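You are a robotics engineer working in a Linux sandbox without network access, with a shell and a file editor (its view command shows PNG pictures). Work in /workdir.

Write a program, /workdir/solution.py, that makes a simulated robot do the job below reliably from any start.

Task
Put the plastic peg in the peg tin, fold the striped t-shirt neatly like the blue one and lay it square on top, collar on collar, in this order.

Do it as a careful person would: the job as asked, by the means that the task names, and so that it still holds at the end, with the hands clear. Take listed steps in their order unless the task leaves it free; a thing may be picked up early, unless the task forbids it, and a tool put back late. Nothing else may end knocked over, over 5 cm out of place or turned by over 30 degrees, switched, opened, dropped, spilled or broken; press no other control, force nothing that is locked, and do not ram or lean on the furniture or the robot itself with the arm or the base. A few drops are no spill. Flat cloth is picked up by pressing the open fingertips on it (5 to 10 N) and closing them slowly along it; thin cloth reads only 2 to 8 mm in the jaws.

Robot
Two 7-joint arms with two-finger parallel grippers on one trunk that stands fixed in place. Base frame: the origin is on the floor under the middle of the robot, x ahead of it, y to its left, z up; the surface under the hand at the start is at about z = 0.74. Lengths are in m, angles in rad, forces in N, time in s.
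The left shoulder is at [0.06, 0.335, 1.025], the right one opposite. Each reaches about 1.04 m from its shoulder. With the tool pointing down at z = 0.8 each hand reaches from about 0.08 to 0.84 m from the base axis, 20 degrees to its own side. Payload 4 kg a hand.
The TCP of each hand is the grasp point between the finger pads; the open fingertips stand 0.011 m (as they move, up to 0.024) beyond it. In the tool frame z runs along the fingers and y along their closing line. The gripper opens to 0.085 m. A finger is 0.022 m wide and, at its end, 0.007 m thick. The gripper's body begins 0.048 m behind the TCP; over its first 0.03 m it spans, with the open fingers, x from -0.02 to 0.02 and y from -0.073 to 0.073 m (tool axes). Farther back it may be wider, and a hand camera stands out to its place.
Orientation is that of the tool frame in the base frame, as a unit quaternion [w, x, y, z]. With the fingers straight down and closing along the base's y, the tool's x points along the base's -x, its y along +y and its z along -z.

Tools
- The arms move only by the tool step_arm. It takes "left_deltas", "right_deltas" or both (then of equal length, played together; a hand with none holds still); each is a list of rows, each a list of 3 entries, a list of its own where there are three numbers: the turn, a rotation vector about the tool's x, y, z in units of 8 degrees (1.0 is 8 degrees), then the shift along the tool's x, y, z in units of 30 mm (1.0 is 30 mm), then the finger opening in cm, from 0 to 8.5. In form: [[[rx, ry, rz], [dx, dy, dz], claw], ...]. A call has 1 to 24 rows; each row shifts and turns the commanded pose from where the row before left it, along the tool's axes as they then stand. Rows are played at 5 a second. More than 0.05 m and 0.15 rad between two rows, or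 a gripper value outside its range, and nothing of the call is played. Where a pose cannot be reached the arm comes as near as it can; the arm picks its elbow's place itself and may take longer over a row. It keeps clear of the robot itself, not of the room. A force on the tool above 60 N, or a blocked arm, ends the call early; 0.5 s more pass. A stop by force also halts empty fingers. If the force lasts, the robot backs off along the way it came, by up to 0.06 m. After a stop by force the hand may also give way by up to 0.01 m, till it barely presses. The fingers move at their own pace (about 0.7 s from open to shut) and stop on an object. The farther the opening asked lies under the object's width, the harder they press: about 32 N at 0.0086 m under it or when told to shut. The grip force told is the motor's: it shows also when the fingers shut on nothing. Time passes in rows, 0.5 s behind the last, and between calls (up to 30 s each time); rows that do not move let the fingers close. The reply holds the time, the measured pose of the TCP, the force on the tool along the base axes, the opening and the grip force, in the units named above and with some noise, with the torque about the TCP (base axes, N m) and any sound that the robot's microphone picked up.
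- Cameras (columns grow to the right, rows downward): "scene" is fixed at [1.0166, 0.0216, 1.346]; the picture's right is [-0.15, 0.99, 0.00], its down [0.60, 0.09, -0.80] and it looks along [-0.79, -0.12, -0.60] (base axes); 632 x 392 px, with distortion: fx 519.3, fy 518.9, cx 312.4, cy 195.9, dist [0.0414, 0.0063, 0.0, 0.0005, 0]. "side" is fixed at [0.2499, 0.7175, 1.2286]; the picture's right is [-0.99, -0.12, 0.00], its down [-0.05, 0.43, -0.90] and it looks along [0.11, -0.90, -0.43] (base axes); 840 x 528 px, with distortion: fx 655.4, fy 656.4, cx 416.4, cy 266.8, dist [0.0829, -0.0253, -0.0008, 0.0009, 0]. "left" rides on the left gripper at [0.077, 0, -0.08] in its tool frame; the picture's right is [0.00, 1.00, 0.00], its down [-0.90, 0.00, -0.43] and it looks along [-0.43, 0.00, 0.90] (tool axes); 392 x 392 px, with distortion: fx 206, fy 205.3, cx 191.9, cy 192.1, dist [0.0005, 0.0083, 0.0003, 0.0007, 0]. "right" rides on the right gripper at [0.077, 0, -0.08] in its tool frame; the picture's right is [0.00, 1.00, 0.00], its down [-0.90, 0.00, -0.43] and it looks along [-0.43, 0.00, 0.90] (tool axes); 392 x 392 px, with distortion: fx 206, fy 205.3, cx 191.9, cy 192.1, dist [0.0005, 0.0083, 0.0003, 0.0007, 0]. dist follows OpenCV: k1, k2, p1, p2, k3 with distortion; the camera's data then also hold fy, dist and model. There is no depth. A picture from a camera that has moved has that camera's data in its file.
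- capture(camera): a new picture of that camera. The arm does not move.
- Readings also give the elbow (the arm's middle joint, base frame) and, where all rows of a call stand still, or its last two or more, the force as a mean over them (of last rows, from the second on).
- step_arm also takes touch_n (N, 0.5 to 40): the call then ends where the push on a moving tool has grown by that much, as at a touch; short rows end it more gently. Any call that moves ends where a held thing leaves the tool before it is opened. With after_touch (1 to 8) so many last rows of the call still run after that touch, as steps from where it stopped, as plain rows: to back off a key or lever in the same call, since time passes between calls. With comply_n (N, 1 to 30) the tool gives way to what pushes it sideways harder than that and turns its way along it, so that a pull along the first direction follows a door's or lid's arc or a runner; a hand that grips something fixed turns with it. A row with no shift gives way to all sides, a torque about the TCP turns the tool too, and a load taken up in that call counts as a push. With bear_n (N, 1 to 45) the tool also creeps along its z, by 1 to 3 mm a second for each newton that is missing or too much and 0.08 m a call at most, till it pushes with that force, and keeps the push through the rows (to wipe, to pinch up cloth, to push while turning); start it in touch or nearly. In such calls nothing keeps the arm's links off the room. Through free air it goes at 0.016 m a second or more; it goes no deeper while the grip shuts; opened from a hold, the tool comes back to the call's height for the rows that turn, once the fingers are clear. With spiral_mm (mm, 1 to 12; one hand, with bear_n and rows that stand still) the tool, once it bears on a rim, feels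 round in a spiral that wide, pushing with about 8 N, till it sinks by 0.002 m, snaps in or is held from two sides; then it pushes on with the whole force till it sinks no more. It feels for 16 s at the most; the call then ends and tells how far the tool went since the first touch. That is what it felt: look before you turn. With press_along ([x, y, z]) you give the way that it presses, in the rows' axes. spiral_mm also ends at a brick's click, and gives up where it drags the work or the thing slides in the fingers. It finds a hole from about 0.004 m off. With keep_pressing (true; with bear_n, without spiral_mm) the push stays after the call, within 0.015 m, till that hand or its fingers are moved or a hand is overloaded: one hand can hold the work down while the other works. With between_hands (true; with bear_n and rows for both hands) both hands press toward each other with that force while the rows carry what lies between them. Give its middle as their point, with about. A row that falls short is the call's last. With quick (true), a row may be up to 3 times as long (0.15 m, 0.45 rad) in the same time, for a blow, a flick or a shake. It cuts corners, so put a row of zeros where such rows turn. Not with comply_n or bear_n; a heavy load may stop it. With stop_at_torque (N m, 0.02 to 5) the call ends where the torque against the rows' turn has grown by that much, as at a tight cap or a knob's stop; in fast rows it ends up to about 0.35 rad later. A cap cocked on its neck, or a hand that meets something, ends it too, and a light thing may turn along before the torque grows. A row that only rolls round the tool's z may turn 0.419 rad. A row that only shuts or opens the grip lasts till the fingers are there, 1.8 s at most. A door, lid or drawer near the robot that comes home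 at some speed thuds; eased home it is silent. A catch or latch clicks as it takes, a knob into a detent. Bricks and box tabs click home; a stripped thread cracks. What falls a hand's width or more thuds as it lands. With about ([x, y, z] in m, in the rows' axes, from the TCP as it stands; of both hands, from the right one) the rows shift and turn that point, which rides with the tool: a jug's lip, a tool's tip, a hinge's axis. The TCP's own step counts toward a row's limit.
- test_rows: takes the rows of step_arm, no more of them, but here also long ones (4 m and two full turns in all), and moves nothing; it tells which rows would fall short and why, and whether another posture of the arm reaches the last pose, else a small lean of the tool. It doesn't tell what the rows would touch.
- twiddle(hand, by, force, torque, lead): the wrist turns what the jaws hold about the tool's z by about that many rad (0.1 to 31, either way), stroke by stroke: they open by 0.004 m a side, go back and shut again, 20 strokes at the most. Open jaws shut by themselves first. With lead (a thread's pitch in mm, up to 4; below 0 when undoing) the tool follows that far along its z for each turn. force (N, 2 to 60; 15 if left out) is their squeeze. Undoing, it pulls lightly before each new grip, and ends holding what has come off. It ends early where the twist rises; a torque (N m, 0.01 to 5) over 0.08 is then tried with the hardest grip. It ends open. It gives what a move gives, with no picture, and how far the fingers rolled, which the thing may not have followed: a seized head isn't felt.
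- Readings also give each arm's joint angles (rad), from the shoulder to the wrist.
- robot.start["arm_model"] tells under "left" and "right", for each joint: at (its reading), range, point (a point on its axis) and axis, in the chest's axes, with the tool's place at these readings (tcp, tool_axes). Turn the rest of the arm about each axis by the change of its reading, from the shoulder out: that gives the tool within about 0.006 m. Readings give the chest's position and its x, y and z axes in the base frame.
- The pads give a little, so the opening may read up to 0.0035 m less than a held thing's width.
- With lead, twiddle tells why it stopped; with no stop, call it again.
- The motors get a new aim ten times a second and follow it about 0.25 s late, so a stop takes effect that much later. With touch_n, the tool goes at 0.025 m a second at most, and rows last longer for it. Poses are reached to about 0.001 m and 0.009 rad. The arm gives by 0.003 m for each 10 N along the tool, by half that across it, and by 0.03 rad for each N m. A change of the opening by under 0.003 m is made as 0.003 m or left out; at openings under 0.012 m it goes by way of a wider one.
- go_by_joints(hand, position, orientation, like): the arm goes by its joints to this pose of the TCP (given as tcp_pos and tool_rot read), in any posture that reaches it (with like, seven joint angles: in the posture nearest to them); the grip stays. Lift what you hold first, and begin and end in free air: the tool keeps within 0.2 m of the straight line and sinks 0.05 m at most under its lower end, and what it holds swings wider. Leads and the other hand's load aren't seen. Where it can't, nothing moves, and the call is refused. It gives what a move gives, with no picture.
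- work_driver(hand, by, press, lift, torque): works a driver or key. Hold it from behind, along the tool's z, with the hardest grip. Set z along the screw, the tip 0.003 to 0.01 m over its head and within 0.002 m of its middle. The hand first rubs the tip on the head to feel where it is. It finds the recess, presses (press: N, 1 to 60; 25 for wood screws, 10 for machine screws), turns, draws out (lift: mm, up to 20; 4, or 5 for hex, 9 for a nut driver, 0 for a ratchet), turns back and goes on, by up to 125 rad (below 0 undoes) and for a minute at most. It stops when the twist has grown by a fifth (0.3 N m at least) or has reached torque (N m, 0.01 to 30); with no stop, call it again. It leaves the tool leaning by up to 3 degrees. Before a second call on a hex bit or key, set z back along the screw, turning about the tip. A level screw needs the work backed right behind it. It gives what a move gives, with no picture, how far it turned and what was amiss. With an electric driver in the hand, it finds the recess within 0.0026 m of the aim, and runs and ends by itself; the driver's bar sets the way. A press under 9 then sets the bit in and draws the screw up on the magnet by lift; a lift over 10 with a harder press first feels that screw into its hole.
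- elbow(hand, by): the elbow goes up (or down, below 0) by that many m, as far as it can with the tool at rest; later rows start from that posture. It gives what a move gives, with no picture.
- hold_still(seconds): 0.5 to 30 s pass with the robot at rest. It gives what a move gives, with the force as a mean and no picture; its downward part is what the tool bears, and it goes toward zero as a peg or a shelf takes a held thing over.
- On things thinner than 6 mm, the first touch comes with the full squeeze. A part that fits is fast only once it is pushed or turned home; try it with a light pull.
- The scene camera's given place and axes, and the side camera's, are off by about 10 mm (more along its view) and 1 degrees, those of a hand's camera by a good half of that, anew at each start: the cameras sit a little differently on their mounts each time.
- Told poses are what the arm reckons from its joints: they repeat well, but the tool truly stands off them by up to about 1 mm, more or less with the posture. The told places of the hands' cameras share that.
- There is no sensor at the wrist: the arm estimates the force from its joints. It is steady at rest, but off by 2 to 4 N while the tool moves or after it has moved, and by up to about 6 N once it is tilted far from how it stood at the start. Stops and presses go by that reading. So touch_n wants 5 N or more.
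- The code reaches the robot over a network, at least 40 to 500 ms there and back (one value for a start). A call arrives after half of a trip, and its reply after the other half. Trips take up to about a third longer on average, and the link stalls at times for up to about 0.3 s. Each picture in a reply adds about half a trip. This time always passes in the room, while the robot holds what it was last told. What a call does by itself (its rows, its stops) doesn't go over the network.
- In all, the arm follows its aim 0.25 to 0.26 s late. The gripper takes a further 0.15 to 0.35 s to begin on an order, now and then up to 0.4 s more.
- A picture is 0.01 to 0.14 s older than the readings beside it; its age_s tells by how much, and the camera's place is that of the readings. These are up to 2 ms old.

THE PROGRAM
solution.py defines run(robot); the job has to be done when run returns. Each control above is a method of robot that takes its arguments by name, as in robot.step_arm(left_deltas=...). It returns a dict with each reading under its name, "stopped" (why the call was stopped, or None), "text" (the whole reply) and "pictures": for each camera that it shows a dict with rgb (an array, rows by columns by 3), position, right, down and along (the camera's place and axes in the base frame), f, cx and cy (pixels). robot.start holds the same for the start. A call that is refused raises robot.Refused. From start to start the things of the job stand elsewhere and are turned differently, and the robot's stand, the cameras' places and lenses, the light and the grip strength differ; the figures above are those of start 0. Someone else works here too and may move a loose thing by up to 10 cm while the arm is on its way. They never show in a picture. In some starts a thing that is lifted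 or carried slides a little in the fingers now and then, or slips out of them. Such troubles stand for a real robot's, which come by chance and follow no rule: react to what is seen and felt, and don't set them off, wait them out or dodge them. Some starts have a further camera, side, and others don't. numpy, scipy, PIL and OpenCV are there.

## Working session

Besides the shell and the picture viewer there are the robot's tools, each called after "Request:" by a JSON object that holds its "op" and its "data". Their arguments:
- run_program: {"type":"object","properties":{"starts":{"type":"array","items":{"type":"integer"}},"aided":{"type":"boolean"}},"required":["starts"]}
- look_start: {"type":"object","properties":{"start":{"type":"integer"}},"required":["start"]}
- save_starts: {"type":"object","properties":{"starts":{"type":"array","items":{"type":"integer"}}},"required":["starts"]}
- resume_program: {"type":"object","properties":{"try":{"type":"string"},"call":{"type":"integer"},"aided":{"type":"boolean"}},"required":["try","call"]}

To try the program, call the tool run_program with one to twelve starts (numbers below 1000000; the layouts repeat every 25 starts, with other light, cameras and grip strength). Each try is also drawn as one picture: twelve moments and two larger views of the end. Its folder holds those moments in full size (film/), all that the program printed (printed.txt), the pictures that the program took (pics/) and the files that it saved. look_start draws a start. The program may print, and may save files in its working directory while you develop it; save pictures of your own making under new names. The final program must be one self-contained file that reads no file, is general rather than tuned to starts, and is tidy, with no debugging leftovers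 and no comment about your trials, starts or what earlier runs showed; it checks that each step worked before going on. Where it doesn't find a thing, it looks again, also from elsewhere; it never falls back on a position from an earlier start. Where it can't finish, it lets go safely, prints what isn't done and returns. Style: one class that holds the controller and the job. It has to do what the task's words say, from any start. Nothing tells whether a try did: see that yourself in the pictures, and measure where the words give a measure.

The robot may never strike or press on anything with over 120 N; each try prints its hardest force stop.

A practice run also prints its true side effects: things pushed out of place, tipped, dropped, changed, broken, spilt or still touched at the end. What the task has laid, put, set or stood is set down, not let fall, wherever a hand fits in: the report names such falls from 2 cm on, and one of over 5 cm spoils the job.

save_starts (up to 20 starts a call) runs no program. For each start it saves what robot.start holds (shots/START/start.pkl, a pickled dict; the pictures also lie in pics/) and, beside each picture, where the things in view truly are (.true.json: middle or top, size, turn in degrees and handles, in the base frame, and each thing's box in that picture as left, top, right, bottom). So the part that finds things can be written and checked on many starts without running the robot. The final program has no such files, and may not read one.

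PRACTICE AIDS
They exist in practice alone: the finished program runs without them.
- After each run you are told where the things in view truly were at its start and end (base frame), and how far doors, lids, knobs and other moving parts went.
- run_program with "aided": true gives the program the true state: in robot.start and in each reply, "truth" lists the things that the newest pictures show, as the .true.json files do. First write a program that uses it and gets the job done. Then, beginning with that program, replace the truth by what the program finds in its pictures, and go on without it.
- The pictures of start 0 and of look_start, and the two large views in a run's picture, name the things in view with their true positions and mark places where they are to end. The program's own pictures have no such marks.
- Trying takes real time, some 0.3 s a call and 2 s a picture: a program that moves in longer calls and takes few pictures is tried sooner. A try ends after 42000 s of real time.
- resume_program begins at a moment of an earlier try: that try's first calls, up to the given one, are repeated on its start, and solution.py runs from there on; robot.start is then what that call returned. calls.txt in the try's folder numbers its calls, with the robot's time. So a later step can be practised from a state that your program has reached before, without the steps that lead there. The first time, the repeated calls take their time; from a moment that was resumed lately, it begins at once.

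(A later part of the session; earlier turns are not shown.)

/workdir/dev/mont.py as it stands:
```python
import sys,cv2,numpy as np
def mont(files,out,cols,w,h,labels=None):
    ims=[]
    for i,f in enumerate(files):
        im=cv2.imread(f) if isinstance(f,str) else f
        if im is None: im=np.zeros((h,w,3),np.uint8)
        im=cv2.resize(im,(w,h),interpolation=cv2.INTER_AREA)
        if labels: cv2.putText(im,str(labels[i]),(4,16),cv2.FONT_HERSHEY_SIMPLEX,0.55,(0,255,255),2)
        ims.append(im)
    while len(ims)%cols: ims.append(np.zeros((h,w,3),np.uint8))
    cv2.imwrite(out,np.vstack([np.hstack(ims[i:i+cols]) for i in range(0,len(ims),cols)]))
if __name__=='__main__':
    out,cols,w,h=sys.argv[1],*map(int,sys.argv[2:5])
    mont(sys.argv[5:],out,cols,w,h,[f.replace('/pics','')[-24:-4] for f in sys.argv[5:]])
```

View /workdir/dev/m_scene.png

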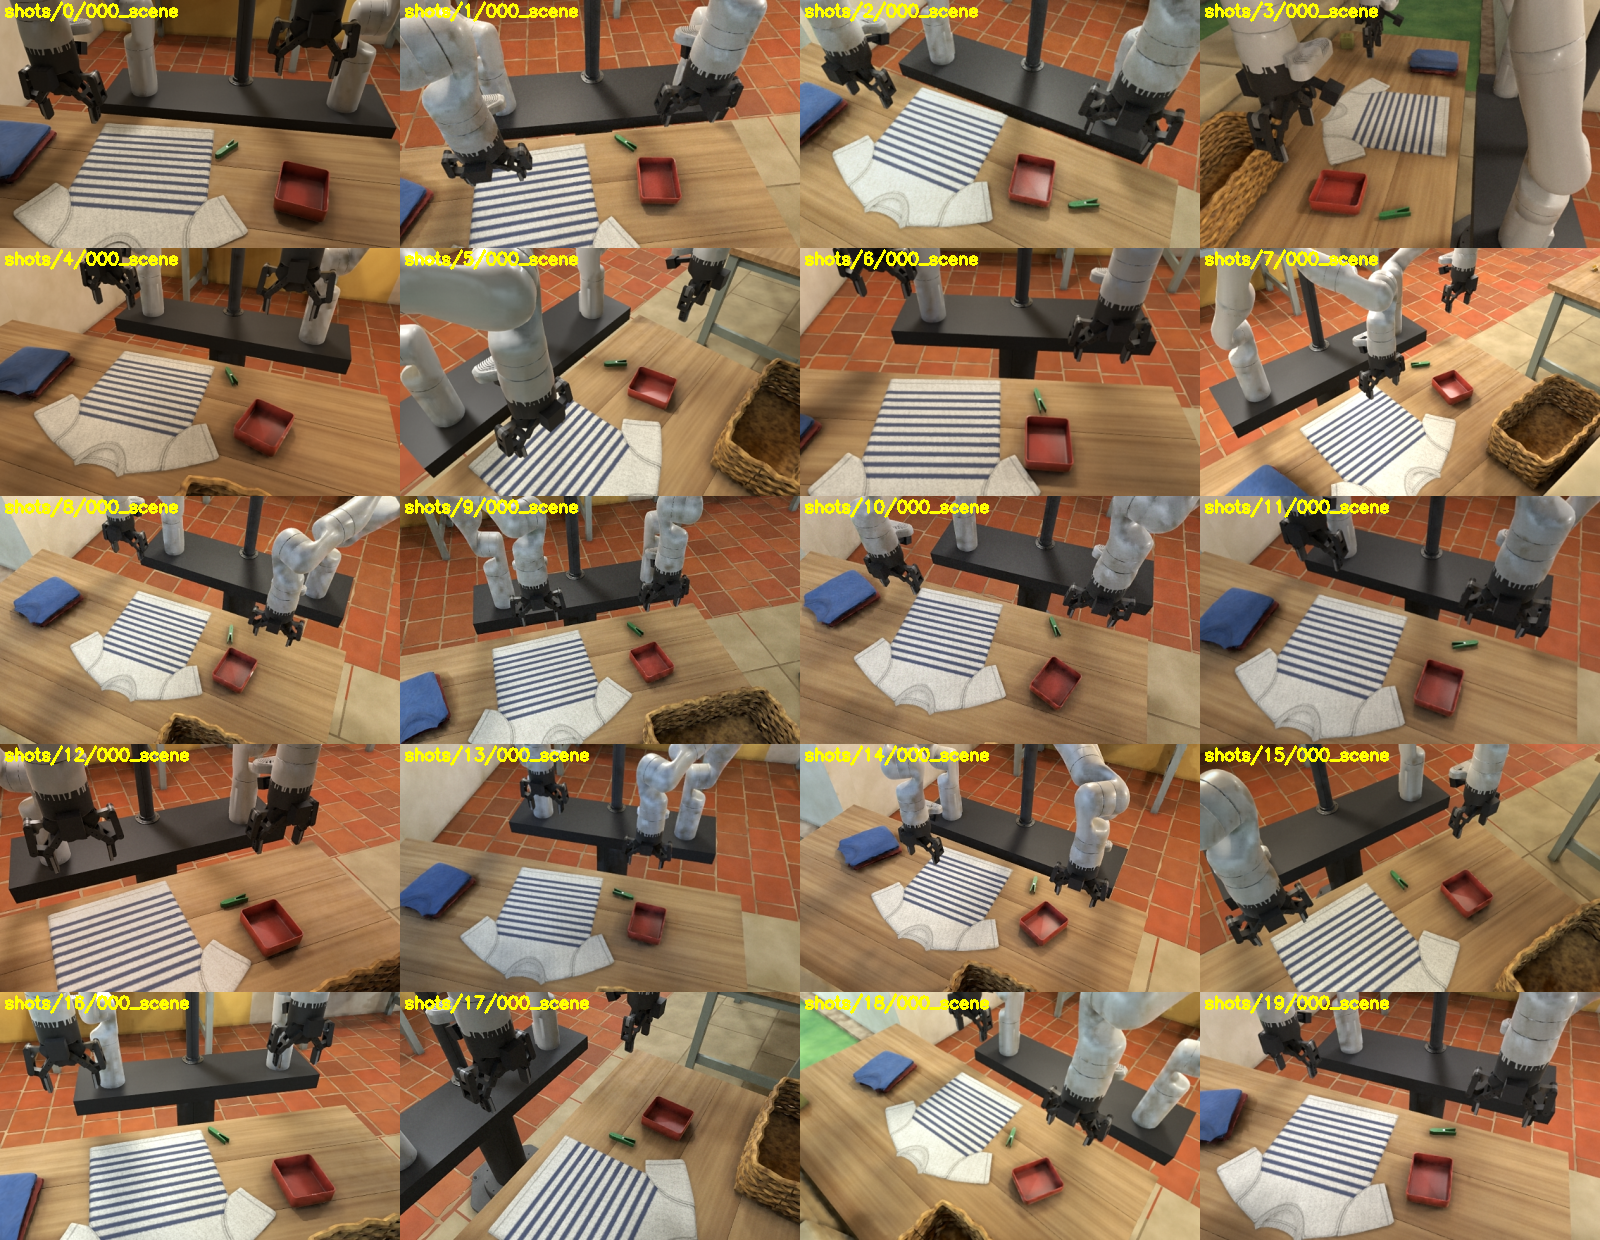

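View /workdir/dev/m_side.png

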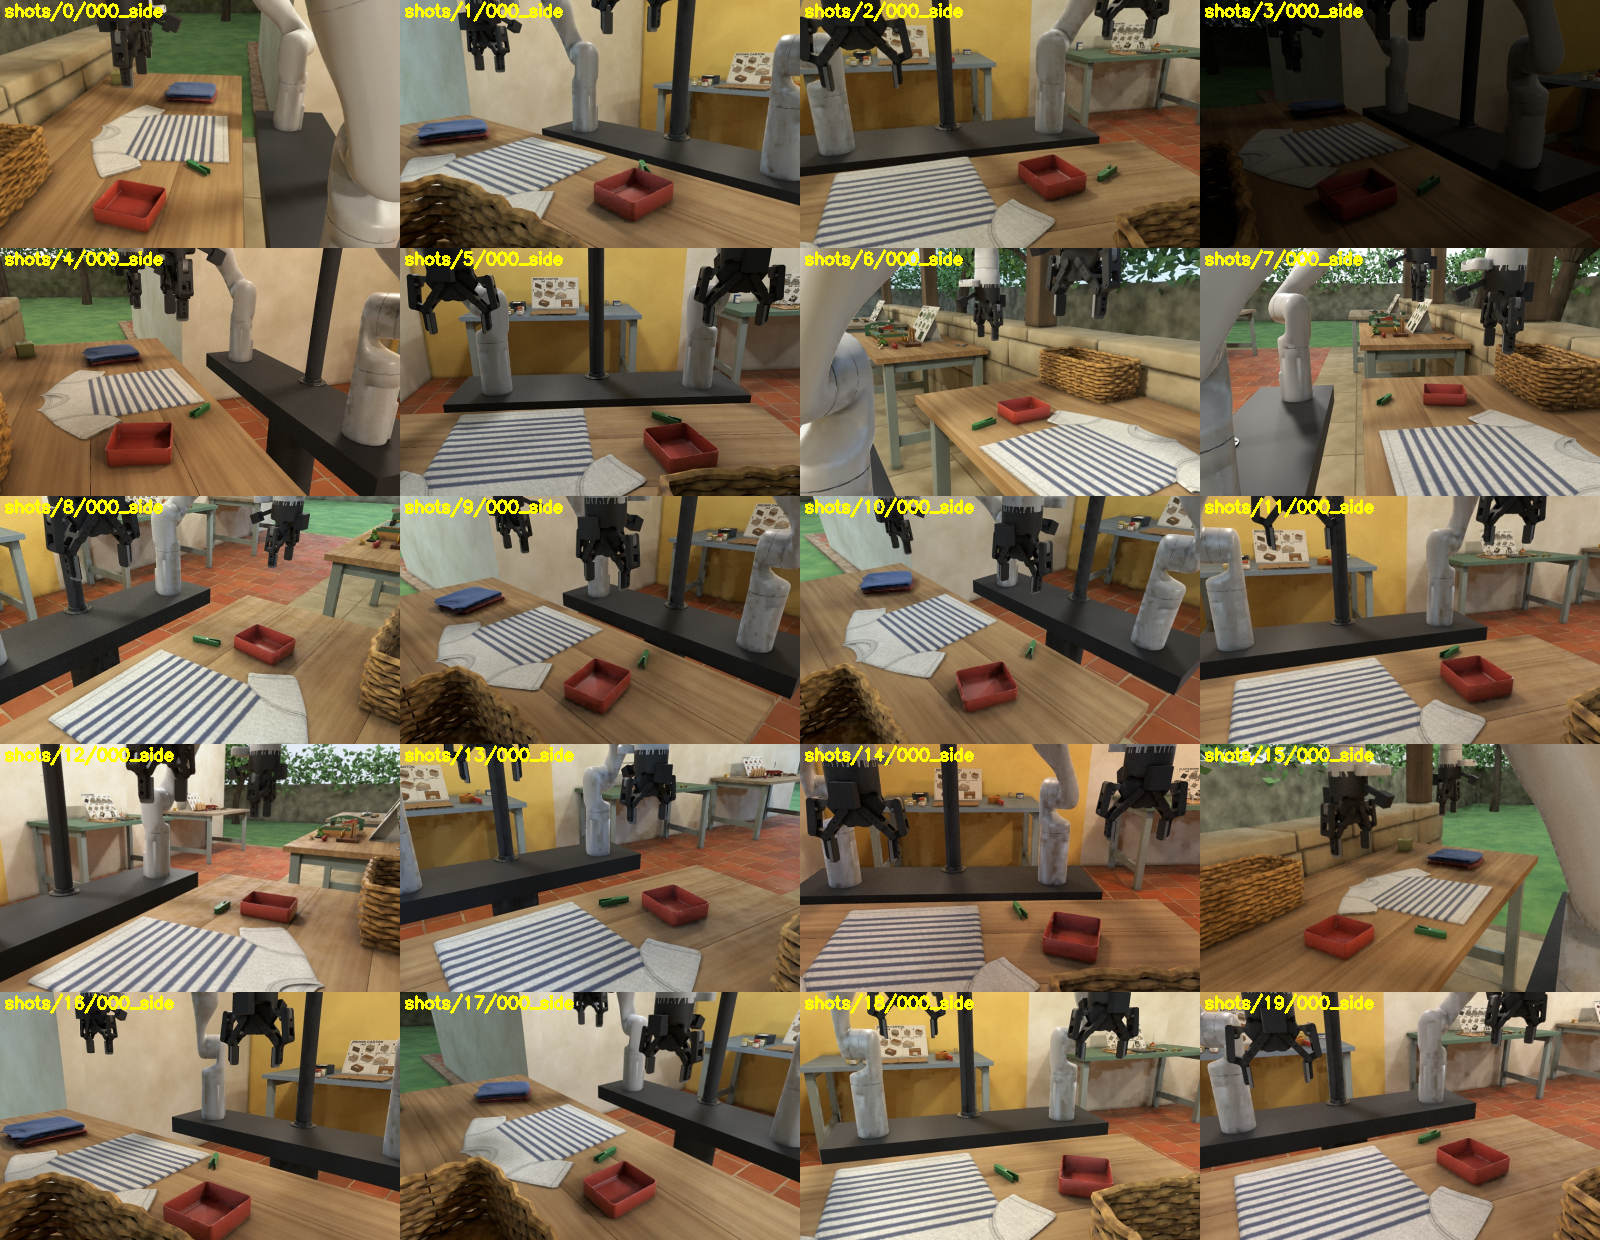

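```bash
cd /workdir; cat > dev/base.py <<'E'
import numpy as np, cv2, pickle
from scipy.spatial.transform import Rotation as Rot

DOWN = np.array([[-1.,0,0],[0,1,0],[0,0,-1]])
def tool(yaw=0., pitch=0., roll=0.):
    """yaw about base z; pitch about base y (before yaw); roll about base x"""
    return (Rot.from_euler('z',yaw)*Rot.from_euler('y',pitch)*Rot.from_euler('x',roll)).as_matrix()@DOWN
def q2m(q): return Rot.from_quat([q[1],q[2],q[3],q[0]]).as_matrix()
def m2q(m):
    q=Rot.from_matrix(m).as_quat(); return [q[3],q[0],q[1],q[2]]
class B:
    def __init__(s,robot):
        s.r=robot; s.last=robot.start; s.n=0
        s.cmd={h:s.pose(h) for h in('left','right')}
        s.claw={h:min(8.5,robot.start[h+'_finger_gap']*100) for h in('left','right')}
    def pose(s,h): return np.array(s.last[h+'_tcp_pos']),q2m(s.last[h+'_tool_rot'])
    def rows(s,h,path):
        p,R=s.cmd[h]; out=[]
        for p2,R2,c in path:
            out.append([(Rot.from_matrix(R.T@R2).as_rotvec()/np.radians(8)).tolist(),(R.T@(p2-p)/0.03).tolist(),float(c)])
            p,R=p2,R2
        return out
    def play(s,paths,**kw):
        n=len(next(iter(paths.values())))
        for i in range(0,n,24):
            a={h+'_deltas':s.rows(h,P[i:i+24]) for h,P in paths.items()}
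            s.last=s.r.step_arm(**a,**kw)
            for h,P in paths.items():
                p,R,c=P[i:i+24][-1]; s.claw[h]=c
                s.cmd[h]=s.pose(h)
            if s.last['stopped']:
                print('stopped',s.last['stopped']); break
        return s.last
    def line(s,h,p,R,c,n):
        p0,R0=s.cmd[h]; rv=Rot.from_matrix(R0.T@R).as_rotvec()
        return [(p0+(p-p0)*t,R0@Rot.from_rotvec(rv*t).as_matrix(),c) for t in np.arange(1,n+1)/n]
    def go(s,step=0.04,astep=0.13,kw={},**T):
        n=1; G={}
        for h,t in T.items():
            p=np.array(t[0],float); R=t[1] if len(t)>1 and t[1] is not None else s.cmd[h][1]; c=t[2] if len(t)>2 else s.claw[h]
            G[h]=(p,R,c); p0,R0=s.cmd[h]
            n=max(n,int(np.ceil(np.linalg.norm(p-p0)/step)),int(np.ceil(Rot.from_matrix(R0.T@R).magnitude()/astep)))
        return s.play({h:s.line(h,*g,n) for h,g in G.items()},**kw)
    def cap(s,c):
        r=s.r.capture(camera=c); s.last=r
        return r['pictures'][c]
E
cat dev/base.py > solution.py; cat >> solution.py <<'E'
def run(robot):
    b=B(robot)
    r=b.go(right=([0.45,-0.60,1.0],tool()))
    print(r['text']); print(r.keys(), r['pictures'].keys())
    b.cap('right')
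    r=b.go(right=([0.48,-0.60,0.89],tool(0,0.44)))
    print(r['text'])
    b.cap('right')
    r=b.go(right=([0.60,-0.60,0.86],tool(0,0.6)))
    b.cap('right')
    r=b.go(right=([0.60,-0.60,0.86],tool(0,0.0)))
    b.cap('right')
    r=b.go(right=([0.55,-0.2,1.1],tool(0,0.44)))
    b.cap('right')
    r=b.go(right=([0.68,-0.2,0.88],tool(0,0.44)))
    b.cap('right')
    r=b.go(right=([0.55,-0.45,0.85],tool(0,0,0.6)))
    b.cap('right')
    print(r['text'])
    b.cap('scene');b.cap('side')
E
```

```text
(no output)
```

Request:
{"op": "run_program", "data": {"starts": [0], "aided": true}}

```text
start 0: the program ran to its end; ended at 18 s after 16 calls; force stops 0; side effects: none; picture: runs/003_start0/film.png
truly, at the start (base frame, m): plastic peg middle [0.339, -0.018, 0.748], turned 144.0 degrees; peg tin top [0.466, 0.167, 0.744], turned -101.0 degrees; striped t-shirt middle [0.493, -0.215, 0.742], its own corners (two of the hem, then the upper outer ends) [[0.253, -0.061, 0.742], [0.271, -0.393, 0.742], [0.621, -0.461, 0.743], [0.595, 0.043, 0.743]], the middle of its top edge [0.696, -0.204, 0.742], 100% lying open; peg tin middle [0.466, 0.167, 0.76], turned -101.0 degrees; folded blue t-shirt middle [0.444, -0.603, 0.771], turned -91.0 degrees; folded red t-shirt middle [0.442, -0.602, 0.75], turned -94.0 degrees
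truly, at the end (base frame, m): plastic peg middle [0.339, -0.018, 0.748], turned 144.0 degrees; peg tin top [0.466, 0.167, 0.744], turned -101.0 degrees; striped t-shirt middle [0.493, -0.215, 0.742], its own corners (two of the hem, then the upper outer ends) [[0.253, -0.061, 0.742], [0.271, -0.393, 0.742], [0.621, -0.461, 0.743], [0.595, 0.043, 0.743]], the middle of its top edge [0.696, -0.204, 0.742], 100% lying open; folded blue t-shirt middle [0.444, -0.603, 0.771], turned -91.0 degrees; folded red t-shirt middle [0.442, -0.602, 0.75], turned -94.0 degrees; peg tin middle [0.466, 0.167, 0.76], turned -101.0 degrees; olive soap middle [0.825, -0.75, 0.77], turned -75.0 degrees
 0.9992]
right_tool_rot: [0.0, 0.001, 1.0, 0.002]
right_wrist_force: [-0.6, 0.4, -0.5]
right_ft_torque: [0.09, 0.14, 0.0]
right_finger_gap: 0.0851
right_grasp_force: 0.1
right_joint angles: [-1.29, 0.878, -1.473, 1.428, 0.869, 1.588, 3.032]
right_elbow: [0.1381, -0.6399, 1.298]
right joints allow a turn about the tool's z of: [6.283, -0.175]
chest position: [0.0001, -0.0001, 1.0248]
chest axes: [[1.0, -0.0002, 0.0], [0.0002, 1.0, 0.0], [0.0, 0.0, 1.0]]
dict_keys(['stopped', 'text', 'clock', 'left_tcp_pos', 'left_tool_rot', 'left_wrist_force', 'left_ft_torque', 'left_finger_gap', 'left_grasp_force', 'left_joint angles', 'left_elbow', 'right_tcp_pos', 'right_tool_rot', 'right_wrist_force', 'right_ft_torque', 'right_finger_gap', 'right_grasp_force', 'right_joint angles', 'right_elbow', "right joints allow a turn about the tool's z of", 'chest position', 'chest axes', 'truth', 'pictures']) dict_keys([])
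clock: 4.2
left_tcp_pos: [0.4424, 0.1257, 1.0532]
left_tool_rot: [0.001, 0.0, 1.0, 0.0]
left_wrist_force: [1.1, -1.2, 0.0]
left_ft_torque: [0.18, 0.17, 0.09]
left_finger_gap: 0.0851
left_grasp_force: 0.0
left_joint angles: [0.07, 0.365, -0.607, 1.456, 0.209, 1.384, 2.456]
left_elbow: [0.207, 0.3259, 1.4191]
right_tcp_pos: [0.4802, -0.5992, 0.89]
right_tool_rot: [-0.221, -0.001, 0.975, -0.002]
right_wrist_force: [0.5, 0.3, -0.2]
right_ft_torque: [0.06, 0.25, 0.08]
right_finger_gap: 0.0851
right_grasp_force: 0.1
right_joint angles: [-0.864, 1.155, -1.171, 1.063, 0.981, 1.899, 3.06]
right_elbow: [0.3019, -0.6269, 1.1999]
right joints allow a turn about the tool's z of: [6.283, 0.0]
chest position: [0.0001, 0.0, 1.0248]
chest axes: [[1.0, 0.0, 0.0], [0.0, 1.0, 0.0], [0.0, 0.0, 1.0]]
clock: 17.4
left_tcp_pos: [0.4425, 0.1257, 1.053]
left_tool_rot: [0.0, 0.0, 1.0, 0.0]
left_wrist_force: [-0.1, 1.7, 0.1]
left_ft_torque: [-0.15, -0.09, -0.14]
left_finger_gap: 0.0851
left_grasp_force: 0.1
left_joint angles: [0.07, 0.365, -0.607, 1.456, 0.209, 1.386, 2.457]
left_elbow: [0.207, 0.3259, 1.4191]
right_tcp_pos: [0.5508, -0.4477, 0.8499]
right_tool_rot: [0.001, -0.001, 0.956, 0.295]
right_wrist_force: [-0.1, 0.8, -0.8]
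right_ft_torque: [-0.01, -0.09, 0.15]
right_finger_gap: 0.0851
right_grasp_force: 0.1
right_joint angles: [-1.066, 1.299, -1.347, 1.326, 0.646, 1.337, 3.054]
right_elbow: [0.246, -0.6878, 1.1439]
right joints allow a turn about the tool's z of: [6.283, -0.175]
chest position: [0.0001, 0.0, 1.0248]
chest axes: [[1.0, 0.0, 0.0], [0.0, 1.0, 0.0], [0.0, 0.0, 1.0]]
```

```bash
cd /workdir; ls -R runs/003_start0 | head -70; cat runs/003_start0/calls.txt | cut -c1-200; python3 dev/mont.py dev/m.png 3 588 588 runs/003_start0/pics/*right.png
```

```text
runs/003_start0:
calls.txt
film
film.png
pics
printed.txt
solution.py

runs/003_start0/film:
00_0s.png
01_0s.png
02_6s.png
03_6s.png
04_12s.png
05_12s.png
06_17s.png
07_17s.png
08_18s.png
09_18s.png
10_18s.png
11_18s.png

runs/003_start0/pics:
000_left.json
000_left.png
000_right.json
000_right.png
000_scene.json
000_scene.png
000_side.json
000_side.png
002_right.json
002_right.png
004_right.json
004_right.png
007_right.json
007_right.png
009_right.json
009_right.png
012_right.json
012_right.png
014_right.json
014_right.png
017_right.json
017_right.png
018_scene.json
018_scene.png
019_side.json
019_side.png
1 2.4 s step_arm
2 2.6 s capture
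3 4.2 s step_arm
4 4.5 s capture
5 5.7 s step_arm
6 5.9 s capture
7 7.6 s step_arm
8 7.8 s capture
9 12.1 s step_arm
10 12.3 s capture
11 14.0 s step_arm
12 14.2 s capture
13 17.4 s step_arm
14 17.6 s capture
15 17.9 s capture
16 18.2 s capture
```

View /workdir/dev/m.png

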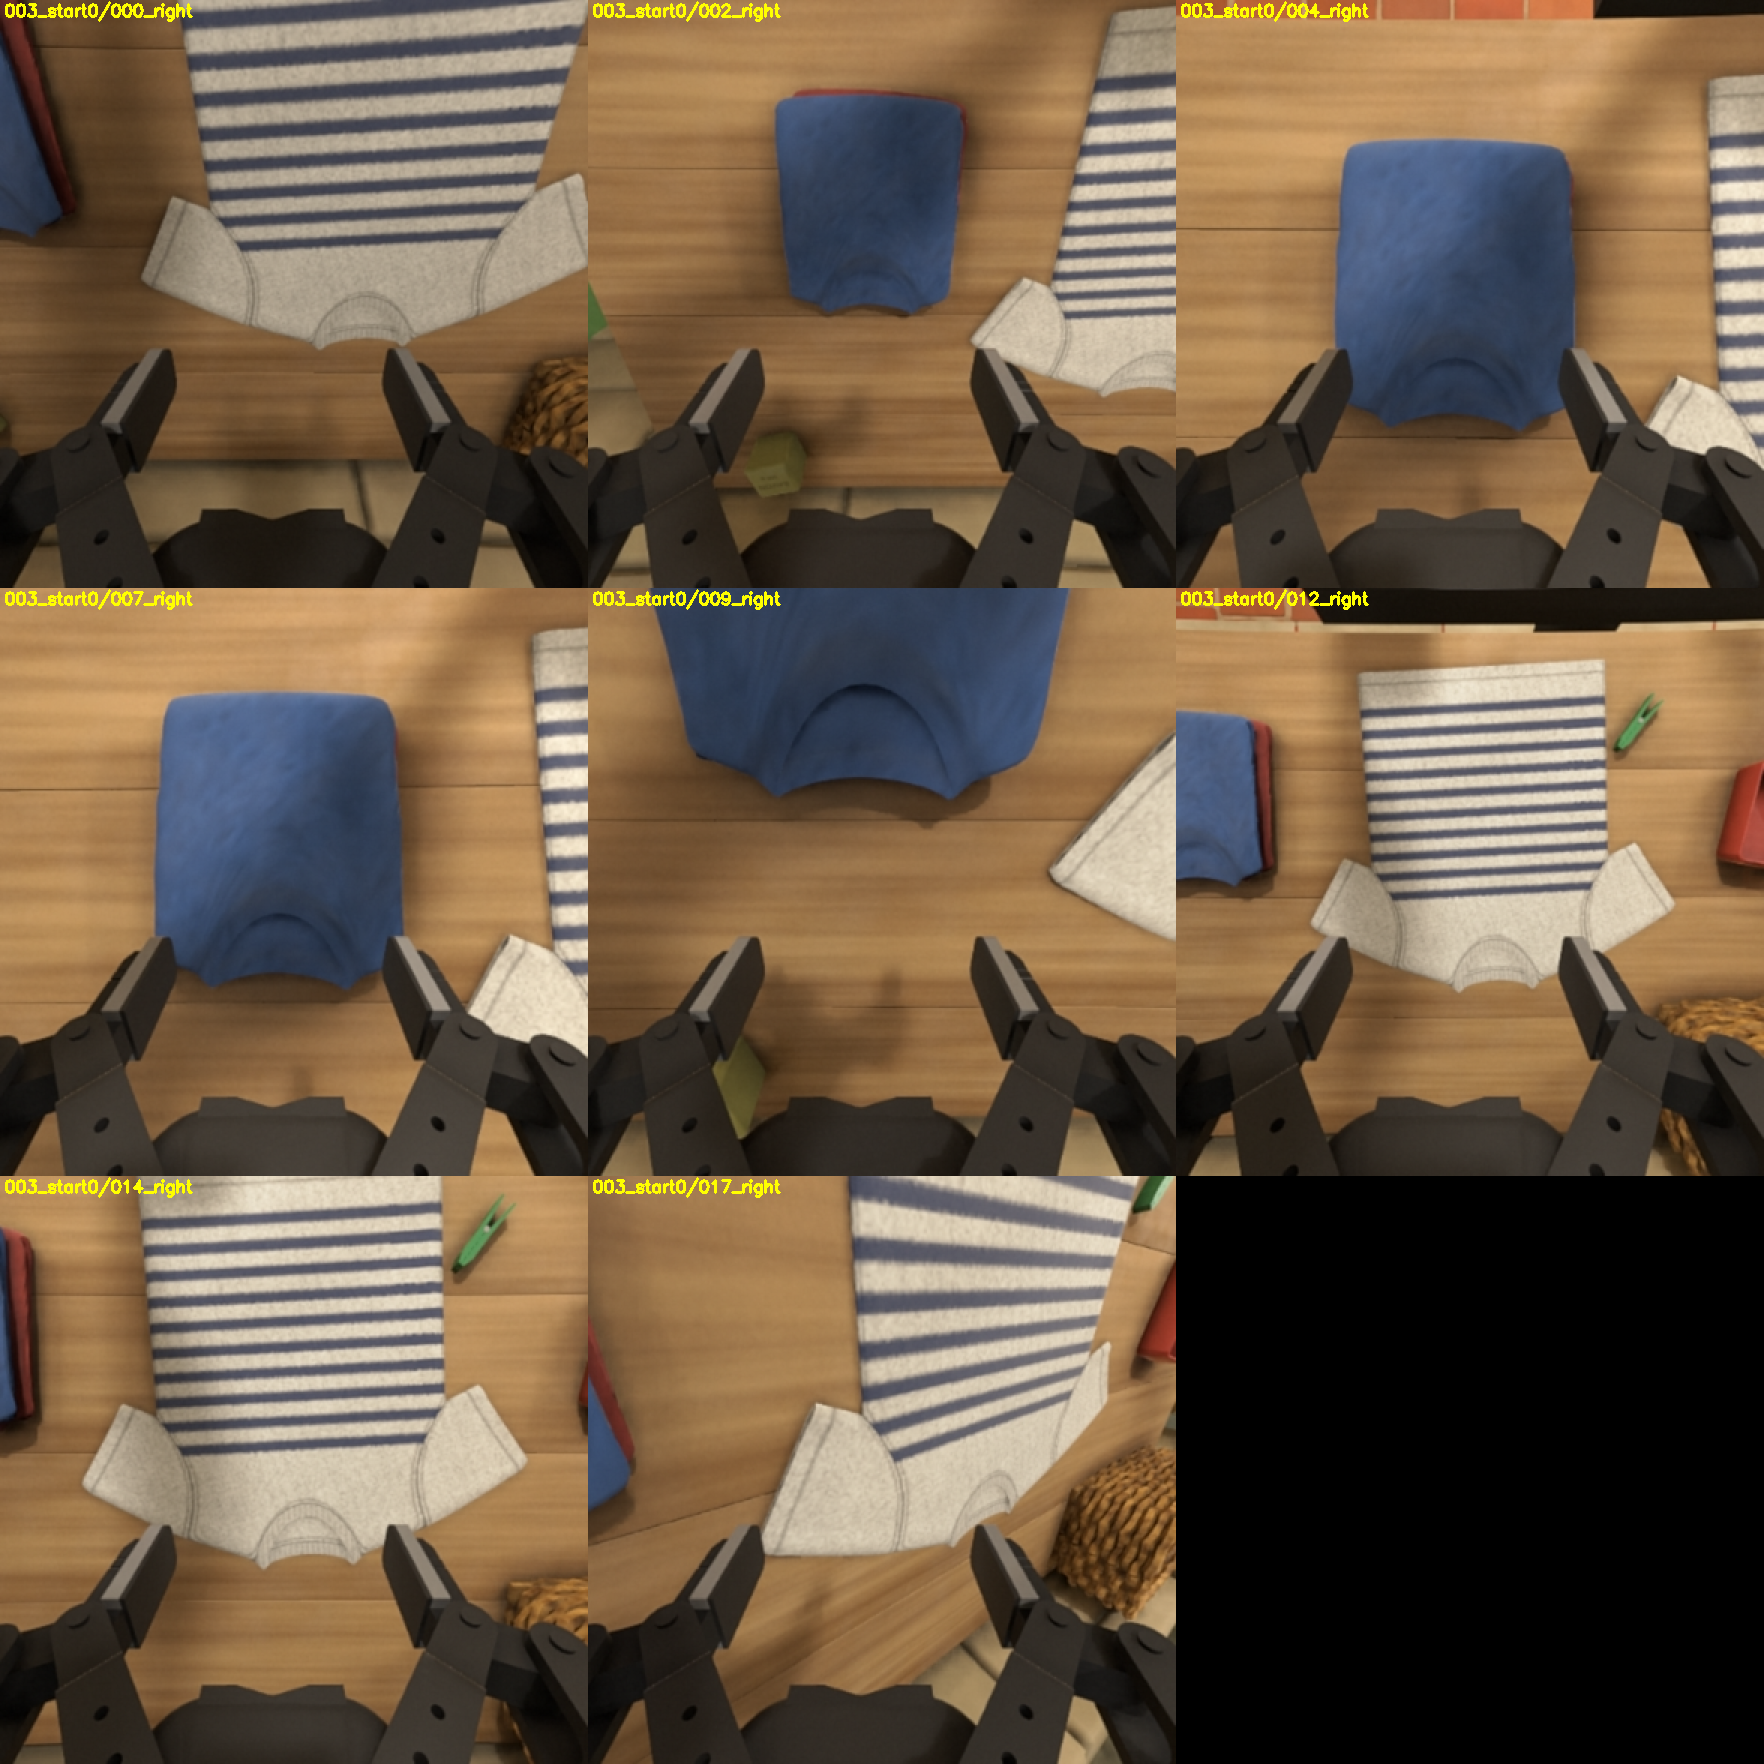

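View /workdir/runs/003_start0/film.png

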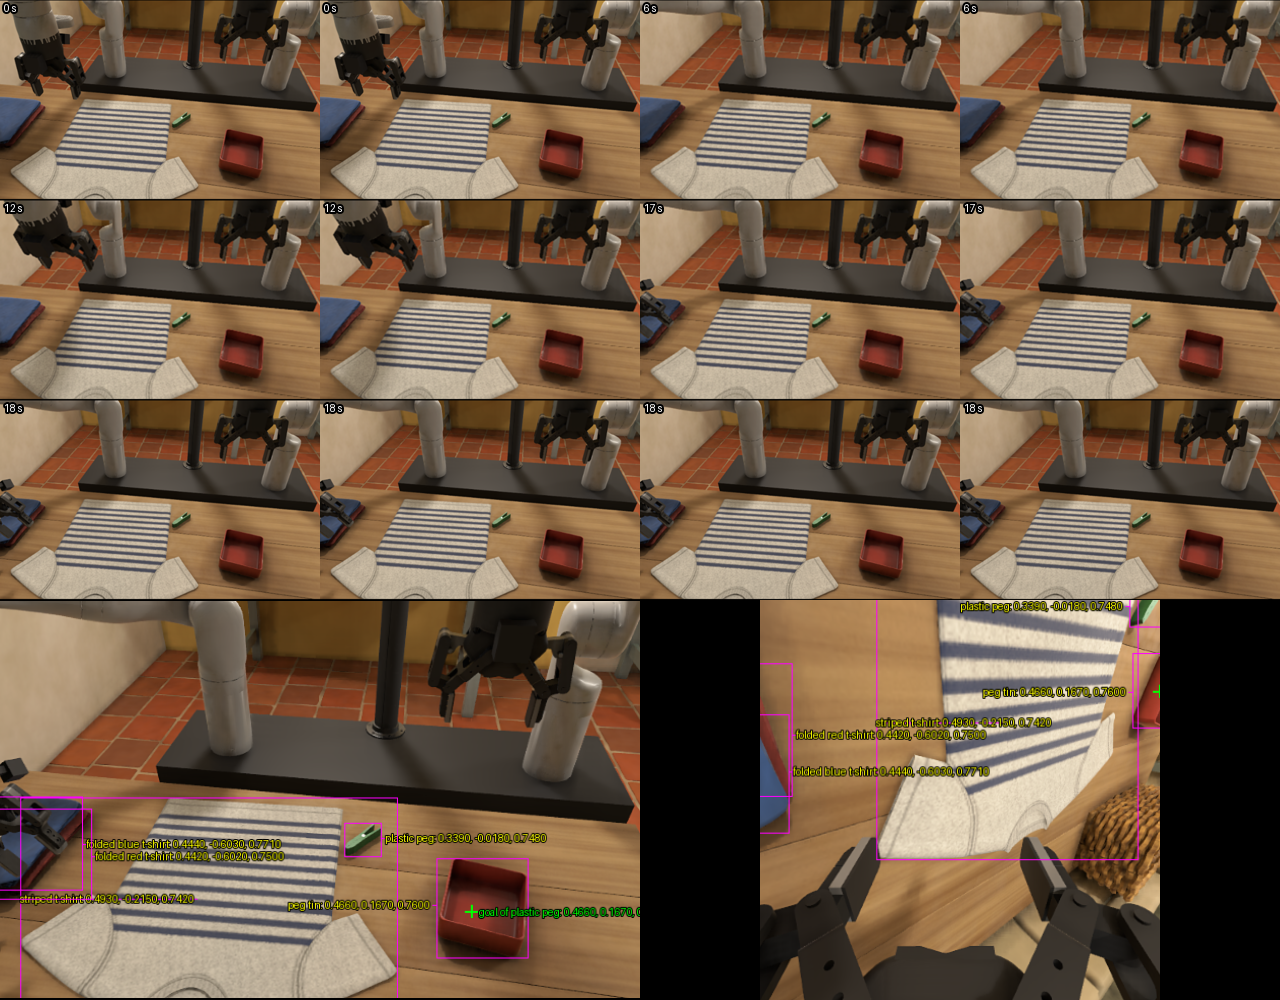

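```bash
cd /workdir; cat >> dev/base.py <<'E'
    def show(s,tag=''):
        L=s.last
        print(f"[{L['clock']:.1f}] {tag}",*[f"{h[0]}: p{L[h+'_tcp_pos']} F{L[h+'_wrist_force']} gap{L[h+'_finger_gap']} g{L[h+'_grasp_force']}" for h in('left','right')],L['stopped'] or '')
    def stay(s,n,claws,**kw):
        return s.play({h:[(*s.cmd[h],c[min(i,len(c)-1)] if isinstance(c,(list,np.ndarray)) else c) for i in range(n)] for h,c in claws.items()},**kw)
    def truth(s,name,key='centre'):
        for t in s.last['truth']:
            if t['name']==name and key in t: return t
    def pinch(s,hands,force=7,n=12):
        c0={h:s.claw[h] for h in hands}
        s.stay(6,c0,bear_n=force); s.show('press')
        s.stay(n+3,{h:np.linspace(c,0,n+1)[1:] for h,c in c0.items()},bear_n=force); s.show('closed')
E
cat dev/base.py > solution.py; cat >> solution.py <<'E'
def run(robot):
    b=B(robot)
    t=b.truth('striped t-shirt'); C=np.array(t['own_corners'])
    o=(C[0]+C[1])/2; v=C[0]-C[1]; v/=np.linalg.norm(v); u=np.cross(v,[0,0,1]); yaw=np.arctan2(u[1],u[0])
    P=lambda a,c,z: np.array([*(o+a*u+c*v)[:2],0.74+z])
    b.go(right=(P(0.42,0,0.05),tool(yaw,0.3)))
    b.cap('right')
    b.go(right=(P(0.36,-0.25,0.04),tool(yaw,0.3)))
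    b.cap('right')
    b.go(left=(P(0.38,0.15,0.08),tool(yaw),4),right=(P(0.38,-0.15,0.08),tool(yaw),4))
    b.go(left=(P(0.38,0.15,0.032),),right=(P(0.38,-0.15,0.032),)); b.show('above')
    b.pinch(['left','right']); print(b.last['text'])
    b.cap('right');b.cap('side')
    b.go(left=(P(0.38,0.15,0.12),),right=(P(0.38,-0.15,0.12),),step=0.02); b.show('lift')
    b.cap('right');b.cap('side');b.cap('scene')
    b.go(left=(P(0.2,0.15,0.36),),right=(P(0.2,-0.15,0.36),),step=0.03); b.show('lift')
    b.cap('side');b.cap('scene')
    b.go(left=(P(0.2,0.15,0.46),),right=(P(0.2,-0.15,0.46),),step=0.03); b.show('lift')
    b.cap('side');b.cap('scene');b.cap('right')
    print(b.last['truth'])
E
```

```text
(no output)
```

Request:
{"op": "run_program", "data": {"starts": [0], "aided": true}}

```text
start 0: the program ran to its end; ended at 24 s after 21 calls; force stops 0; side effects: wa tee is still touched; picture: runs/004_start0/film.png
truly, at the start (base frame, m): plastic peg middle [0.339, -0.018, 0.748], turned 144.0 degrees; peg tin top [0.466, 0.167, 0.744], turned -101.0 degrees; striped t-shirt middle [0.493, -0.215, 0.742], its own corners (two of the hem, then the upper outer ends) [[0.253, -0.061, 0.742], [0.271, -0.393, 0.742], [0.621, -0.461, 0.743], [0.595, 0.043, 0.743]], the middle of its top edge [0.696, -0.204, 0.742], 100% lying open; peg tin middle [0.466, 0.167, 0.76], turned -101.0 degrees; folded blue t-shirt middle [0.444, -0.603, 0.771], turned -91.0 degrees; folded red t-shirt middle [0.442, -0.602, 0.75], turned -94.0 degrees
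truly, at the end (base frame, m): plastic peg middle [0.339, -0.018, 0.748], turned 144.0 degrees; peg tin top [0.466, 0.167, 0.744], turned -101.0 degrees; striped t-shirt middle [0.44, -0.221, 1.042], its own corners (two of the hem, then the upper outer ends) [[0.396, -0.086, 0.815], [0.412, -0.371, 0.827], [0.485, -0.404, 1.092], [0.473, -0.047, 1.074]], the middle of its top edge [0.506, -0.214, 1.162], 22% lying open
[8.6] above l: p[0.6334, -0.0565, 0.7728] F[0.6, -0.3, 0.4] gap0.0409 g0.1 r: p[0.6497, -0.3557, 0.7717] F[-0.4, 0.7, 0.2] gap0.0396 g0.1 
[10.6] press l: p[0.6338, -0.0575, 0.7646] F[-1.2, -0.3, 6.8] gap0.0409 g0.7 r: p[0.6499, -0.3561, 0.764] F[-2.6, 0.5, 6.7] gap0.04 g0.7 
[14.7] closed l: p[0.6336, -0.0601, 0.7665] F[0.6, -3.1, 6.4] gap0.0032 g25.2 r: p[0.6507, -0.3528, 0.7655] F[-0.9, 3.2, 7.1] gap0.0032 g25.3 
clock: 14.7
left_tcp_pos: [0.6336, -0.0601, 0.7665]
left_tool_rot: [0.004, -0.026, 1.0, -0.004]
left_wrist_force: [0.6, -3.1, 6.4]
left_mean force: [0.06, -1.82, 7.05]
left_ft_torque: [-0.19, 0.05, 0.05]
left_finger_gap: 0.0032
left_grasp_force: 25.2
left_joint angles: [0.473, 1.241, -0.44, 0.682, 0.433, 1.267, 2.334]
left_elbow: [0.416, 0.154, 1.164]
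right_tcp_pos: [0.6507, -0.3528, 0.7655]
right_tool_rot: [0.003, -0.025, 1.0, 0.001]
right_wrist_force: [-0.9, 3.2, 7.1]
right_mean force: [-1.08, 2.05, 7.11]
right_ft_torque: [0.2, 0.07, -0.02]
right_finger_gap: 0.0032
right_grasp_force: 25.3
right_joint angles: [-0.426, 1.127, -0.846, 1.267, 0.857, 1.105, 2.693]
right_elbow: [0.4009, -0.4931, 1.21]
left joints allow a turn about the tool's z of: [0.873, -5.76]
right joints allow a turn about the tool's z of: [6.283, -0.524]
chest position: [-0.0002, 0.0001, 1.0248]
chest axes: [[1.0, 0.0, 0.0003], [0.0, 1.0, -0.0001], [-0.0003, 0.0001, 1.0]]
[17.1] lift l: p[0.6321, -0.0577, 0.853] F[1.0, -5.1, -0.8] gap0.0032 g25.1 r: p[0.6493, -0.3547, 0.8551] F[-2.6, 5.5, -0.7] gap0.0032 g25.6 
[21.0] lift l: p[0.4548, -0.0675, 1.1006] F[0.3, -6.2, -1.0] gap0.0032 g25.3 r: p[0.4704, -0.3655, 1.1008] F[0.2, 5.7, -0.9] gap0.0032 g26.1 
[23.3] lift l: p[0.454, -0.0659, 1.1888] F[0.2, -4.7, -1.8] gap0.0032 g25.2 r: p[0.4706, -0.3656, 1.1994] F[0.3, 4.9, -1.6] gap0.0032 g26.2 
[{'name': 'plastic peg', 'centre': [0.339, -0.018, 0.748], 'size': [0.08, 0.018, 0.016], 'yaw': 144.0, 'tilt': 0, 'foot_top_z': [0.74, 0.756]}, {'name': 'peg tin', 'top': [0.466, 0.167, 0.744], 'size': [0.104, 0.124], 'yaw': -101.0}, {'name': 'striped t-shirt', 'centre': [0.44, -0.221, 1.042], 'corners': [[0.451, -0.419, 1.09], [0.486, -0.404, 1.092], [0.458, -0.02, 1.072], [0.444, -0.018, 1.073]], 'top_z': 1.187, 'own_corners': [[0.397, -0.087, 0.815], [0.415, -0.371, 0.827], [0.486, -0.404, 1.092], [0.474, -0.047, 1.074]], 'lies_open': 0.22, 'neck': [0.506, -0.214, 1.162]}]
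```

```bash
cd /workdir; ls -la --time-style=full-iso runs/004_start0/pics | head -40; python3 dev/mont.py dev/m.png 3 500 500 $(ls runs/004_start0/pics/*right.png | tail -n +2);  python3 dev/mont.py dev/m2.png 3 560 352 $(ls runs/004_start0/pics/*side.png runs/004_start0/pics/*scene.png| tail -n +3)
```

```text
total 5244
drwxr-xr-x 2 agent agent   4096 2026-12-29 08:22:13.274386747 +0000 .
drwxr-xr-x 4 agent agent   4096 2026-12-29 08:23:15.331974377 +0000 ..
-rw-r--r-- 1 agent agent    267 1970-01-01 00:00:00.000000000 +0000 000_left.json
-rw-r--r-- 1 agent agent 235257 1970-01-01 00:00:00.000000000 +0000 000_left.png
-rw-r--r-- 1 agent agent    269 1970-01-01 00:00:00.000000000 +0000 000_right.json
-rw-r--r-- 1 agent agent 190838 1970-01-01 00:00:00.000000000 +0000 000_right.png
-rw-r--r-- 1 agent agent    270 1970-01-01 00:00:00.000000000 +0000 000_scene.json
-rw-r--r-- 1 agent agent 332737 1970-01-01 00:00:00.000000000 +0000 000_scene.png
-rw-r--r-- 1 agent agent    277 1970-01-01 00:00:00.000000000 +0000 000_side.json
-rw-r--r-- 1 agent agent 535515 1970-01-01 00:00:00.000000000 +0000 000_side.png
-rw-r--r-- 1 agent agent    276 1970-01-01 00:00:00.000000000 +0000 002_right.json
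-rw-r--r-- 1 agent agent 179288 1970-01-01 00:00:00.000000000 +0000 002_right.png
-rw-r--r-- 1 agent agent    277 1970-01-01 00:00:00.000000000 +0000 004_right.json
-rw-r--r-- 1 agent agent 171190 1970-01-01 00:00:00.000000000 +0000 004_right.png
-rw-r--r-- 1 agent agent    276 1970-01-01 00:00:00.000000000 +0000 011_right.json
-rw-r--r-- 1 agent agent 173742 1970-01-01 00:00:00.000000000 +0000 011_right.png
-rw-r--r-- 1 agent agent    277 1970-01-01 00:00:00.000000000 +0000 012_side.json
-rw-r--r-- 1 agent agent 545312 1970-01-01 00:00:00.000000000 +0000 012_side.png
-rw-r--r-- 1 agent agent    275 1970-01-01 00:00:00.000000000 +0000 014_right.json
-rw-r--r-- 1 agent agent 173707 1970-01-01 00:00:00.000000000 +0000 014_right.png
-rw-r--r-- 1 agent agent    277 1970-01-01 00:00:00.000000000 +0000 015_side.json
-rw-r--r-- 1 agent agent 544686 1970-01-01 00:00:00.000000000 +0000 015_side.png
-rw-r--r-- 1 agent agent    269 1970-01-01 00:00:00.000000000 +0000 016_scene.json
-rw-r--r-- 1 agent agent 329066 1970-01-01 00:00:00.000000000 +0000 016_scene.png
-rw-r--r-- 1 agent agent    277 1970-01-01 00:00:00.000000000 +0000 018_side.json
-rw-r--r-- 1 agent agent 523995 1970-01-01 00:00:00.000000000 +0000 018_side.png
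-rw-r--r-- 1 agent agent    270 1970-01-01 00:00:00.000000000 +0000 019_scene.json
-rw-r--r-- 1 agent agent 314243 1970-01-01 00:00:00.000000000 +0000 019_scene.png
-rw-r--r-- 1 agent agent    277 1970-01-01 00:00:00.000000000 +0000 021_side.json
-rw-r--r-- 1 agent agent 520602 1970-01-01 00:00:00.000000000 +0000 021_side.png
-rw-r--r-- 1 agent agent    270 1970-01-01 00:00:00.000000000 +0000 022_scene.json
-rw-r--r-- 1 agent agent 310812 1970-01-01 00:00:00.000000000 +0000 022_scene.png
-rw-r--r-- 1 agent agent    274 1970-01-01 00:00:00.000000000 +0000 023_right.json
-rw-r--r-- 1 agent agent 186649 1970-01-01 00:00:00.000000000 +0000 023_right.png
```

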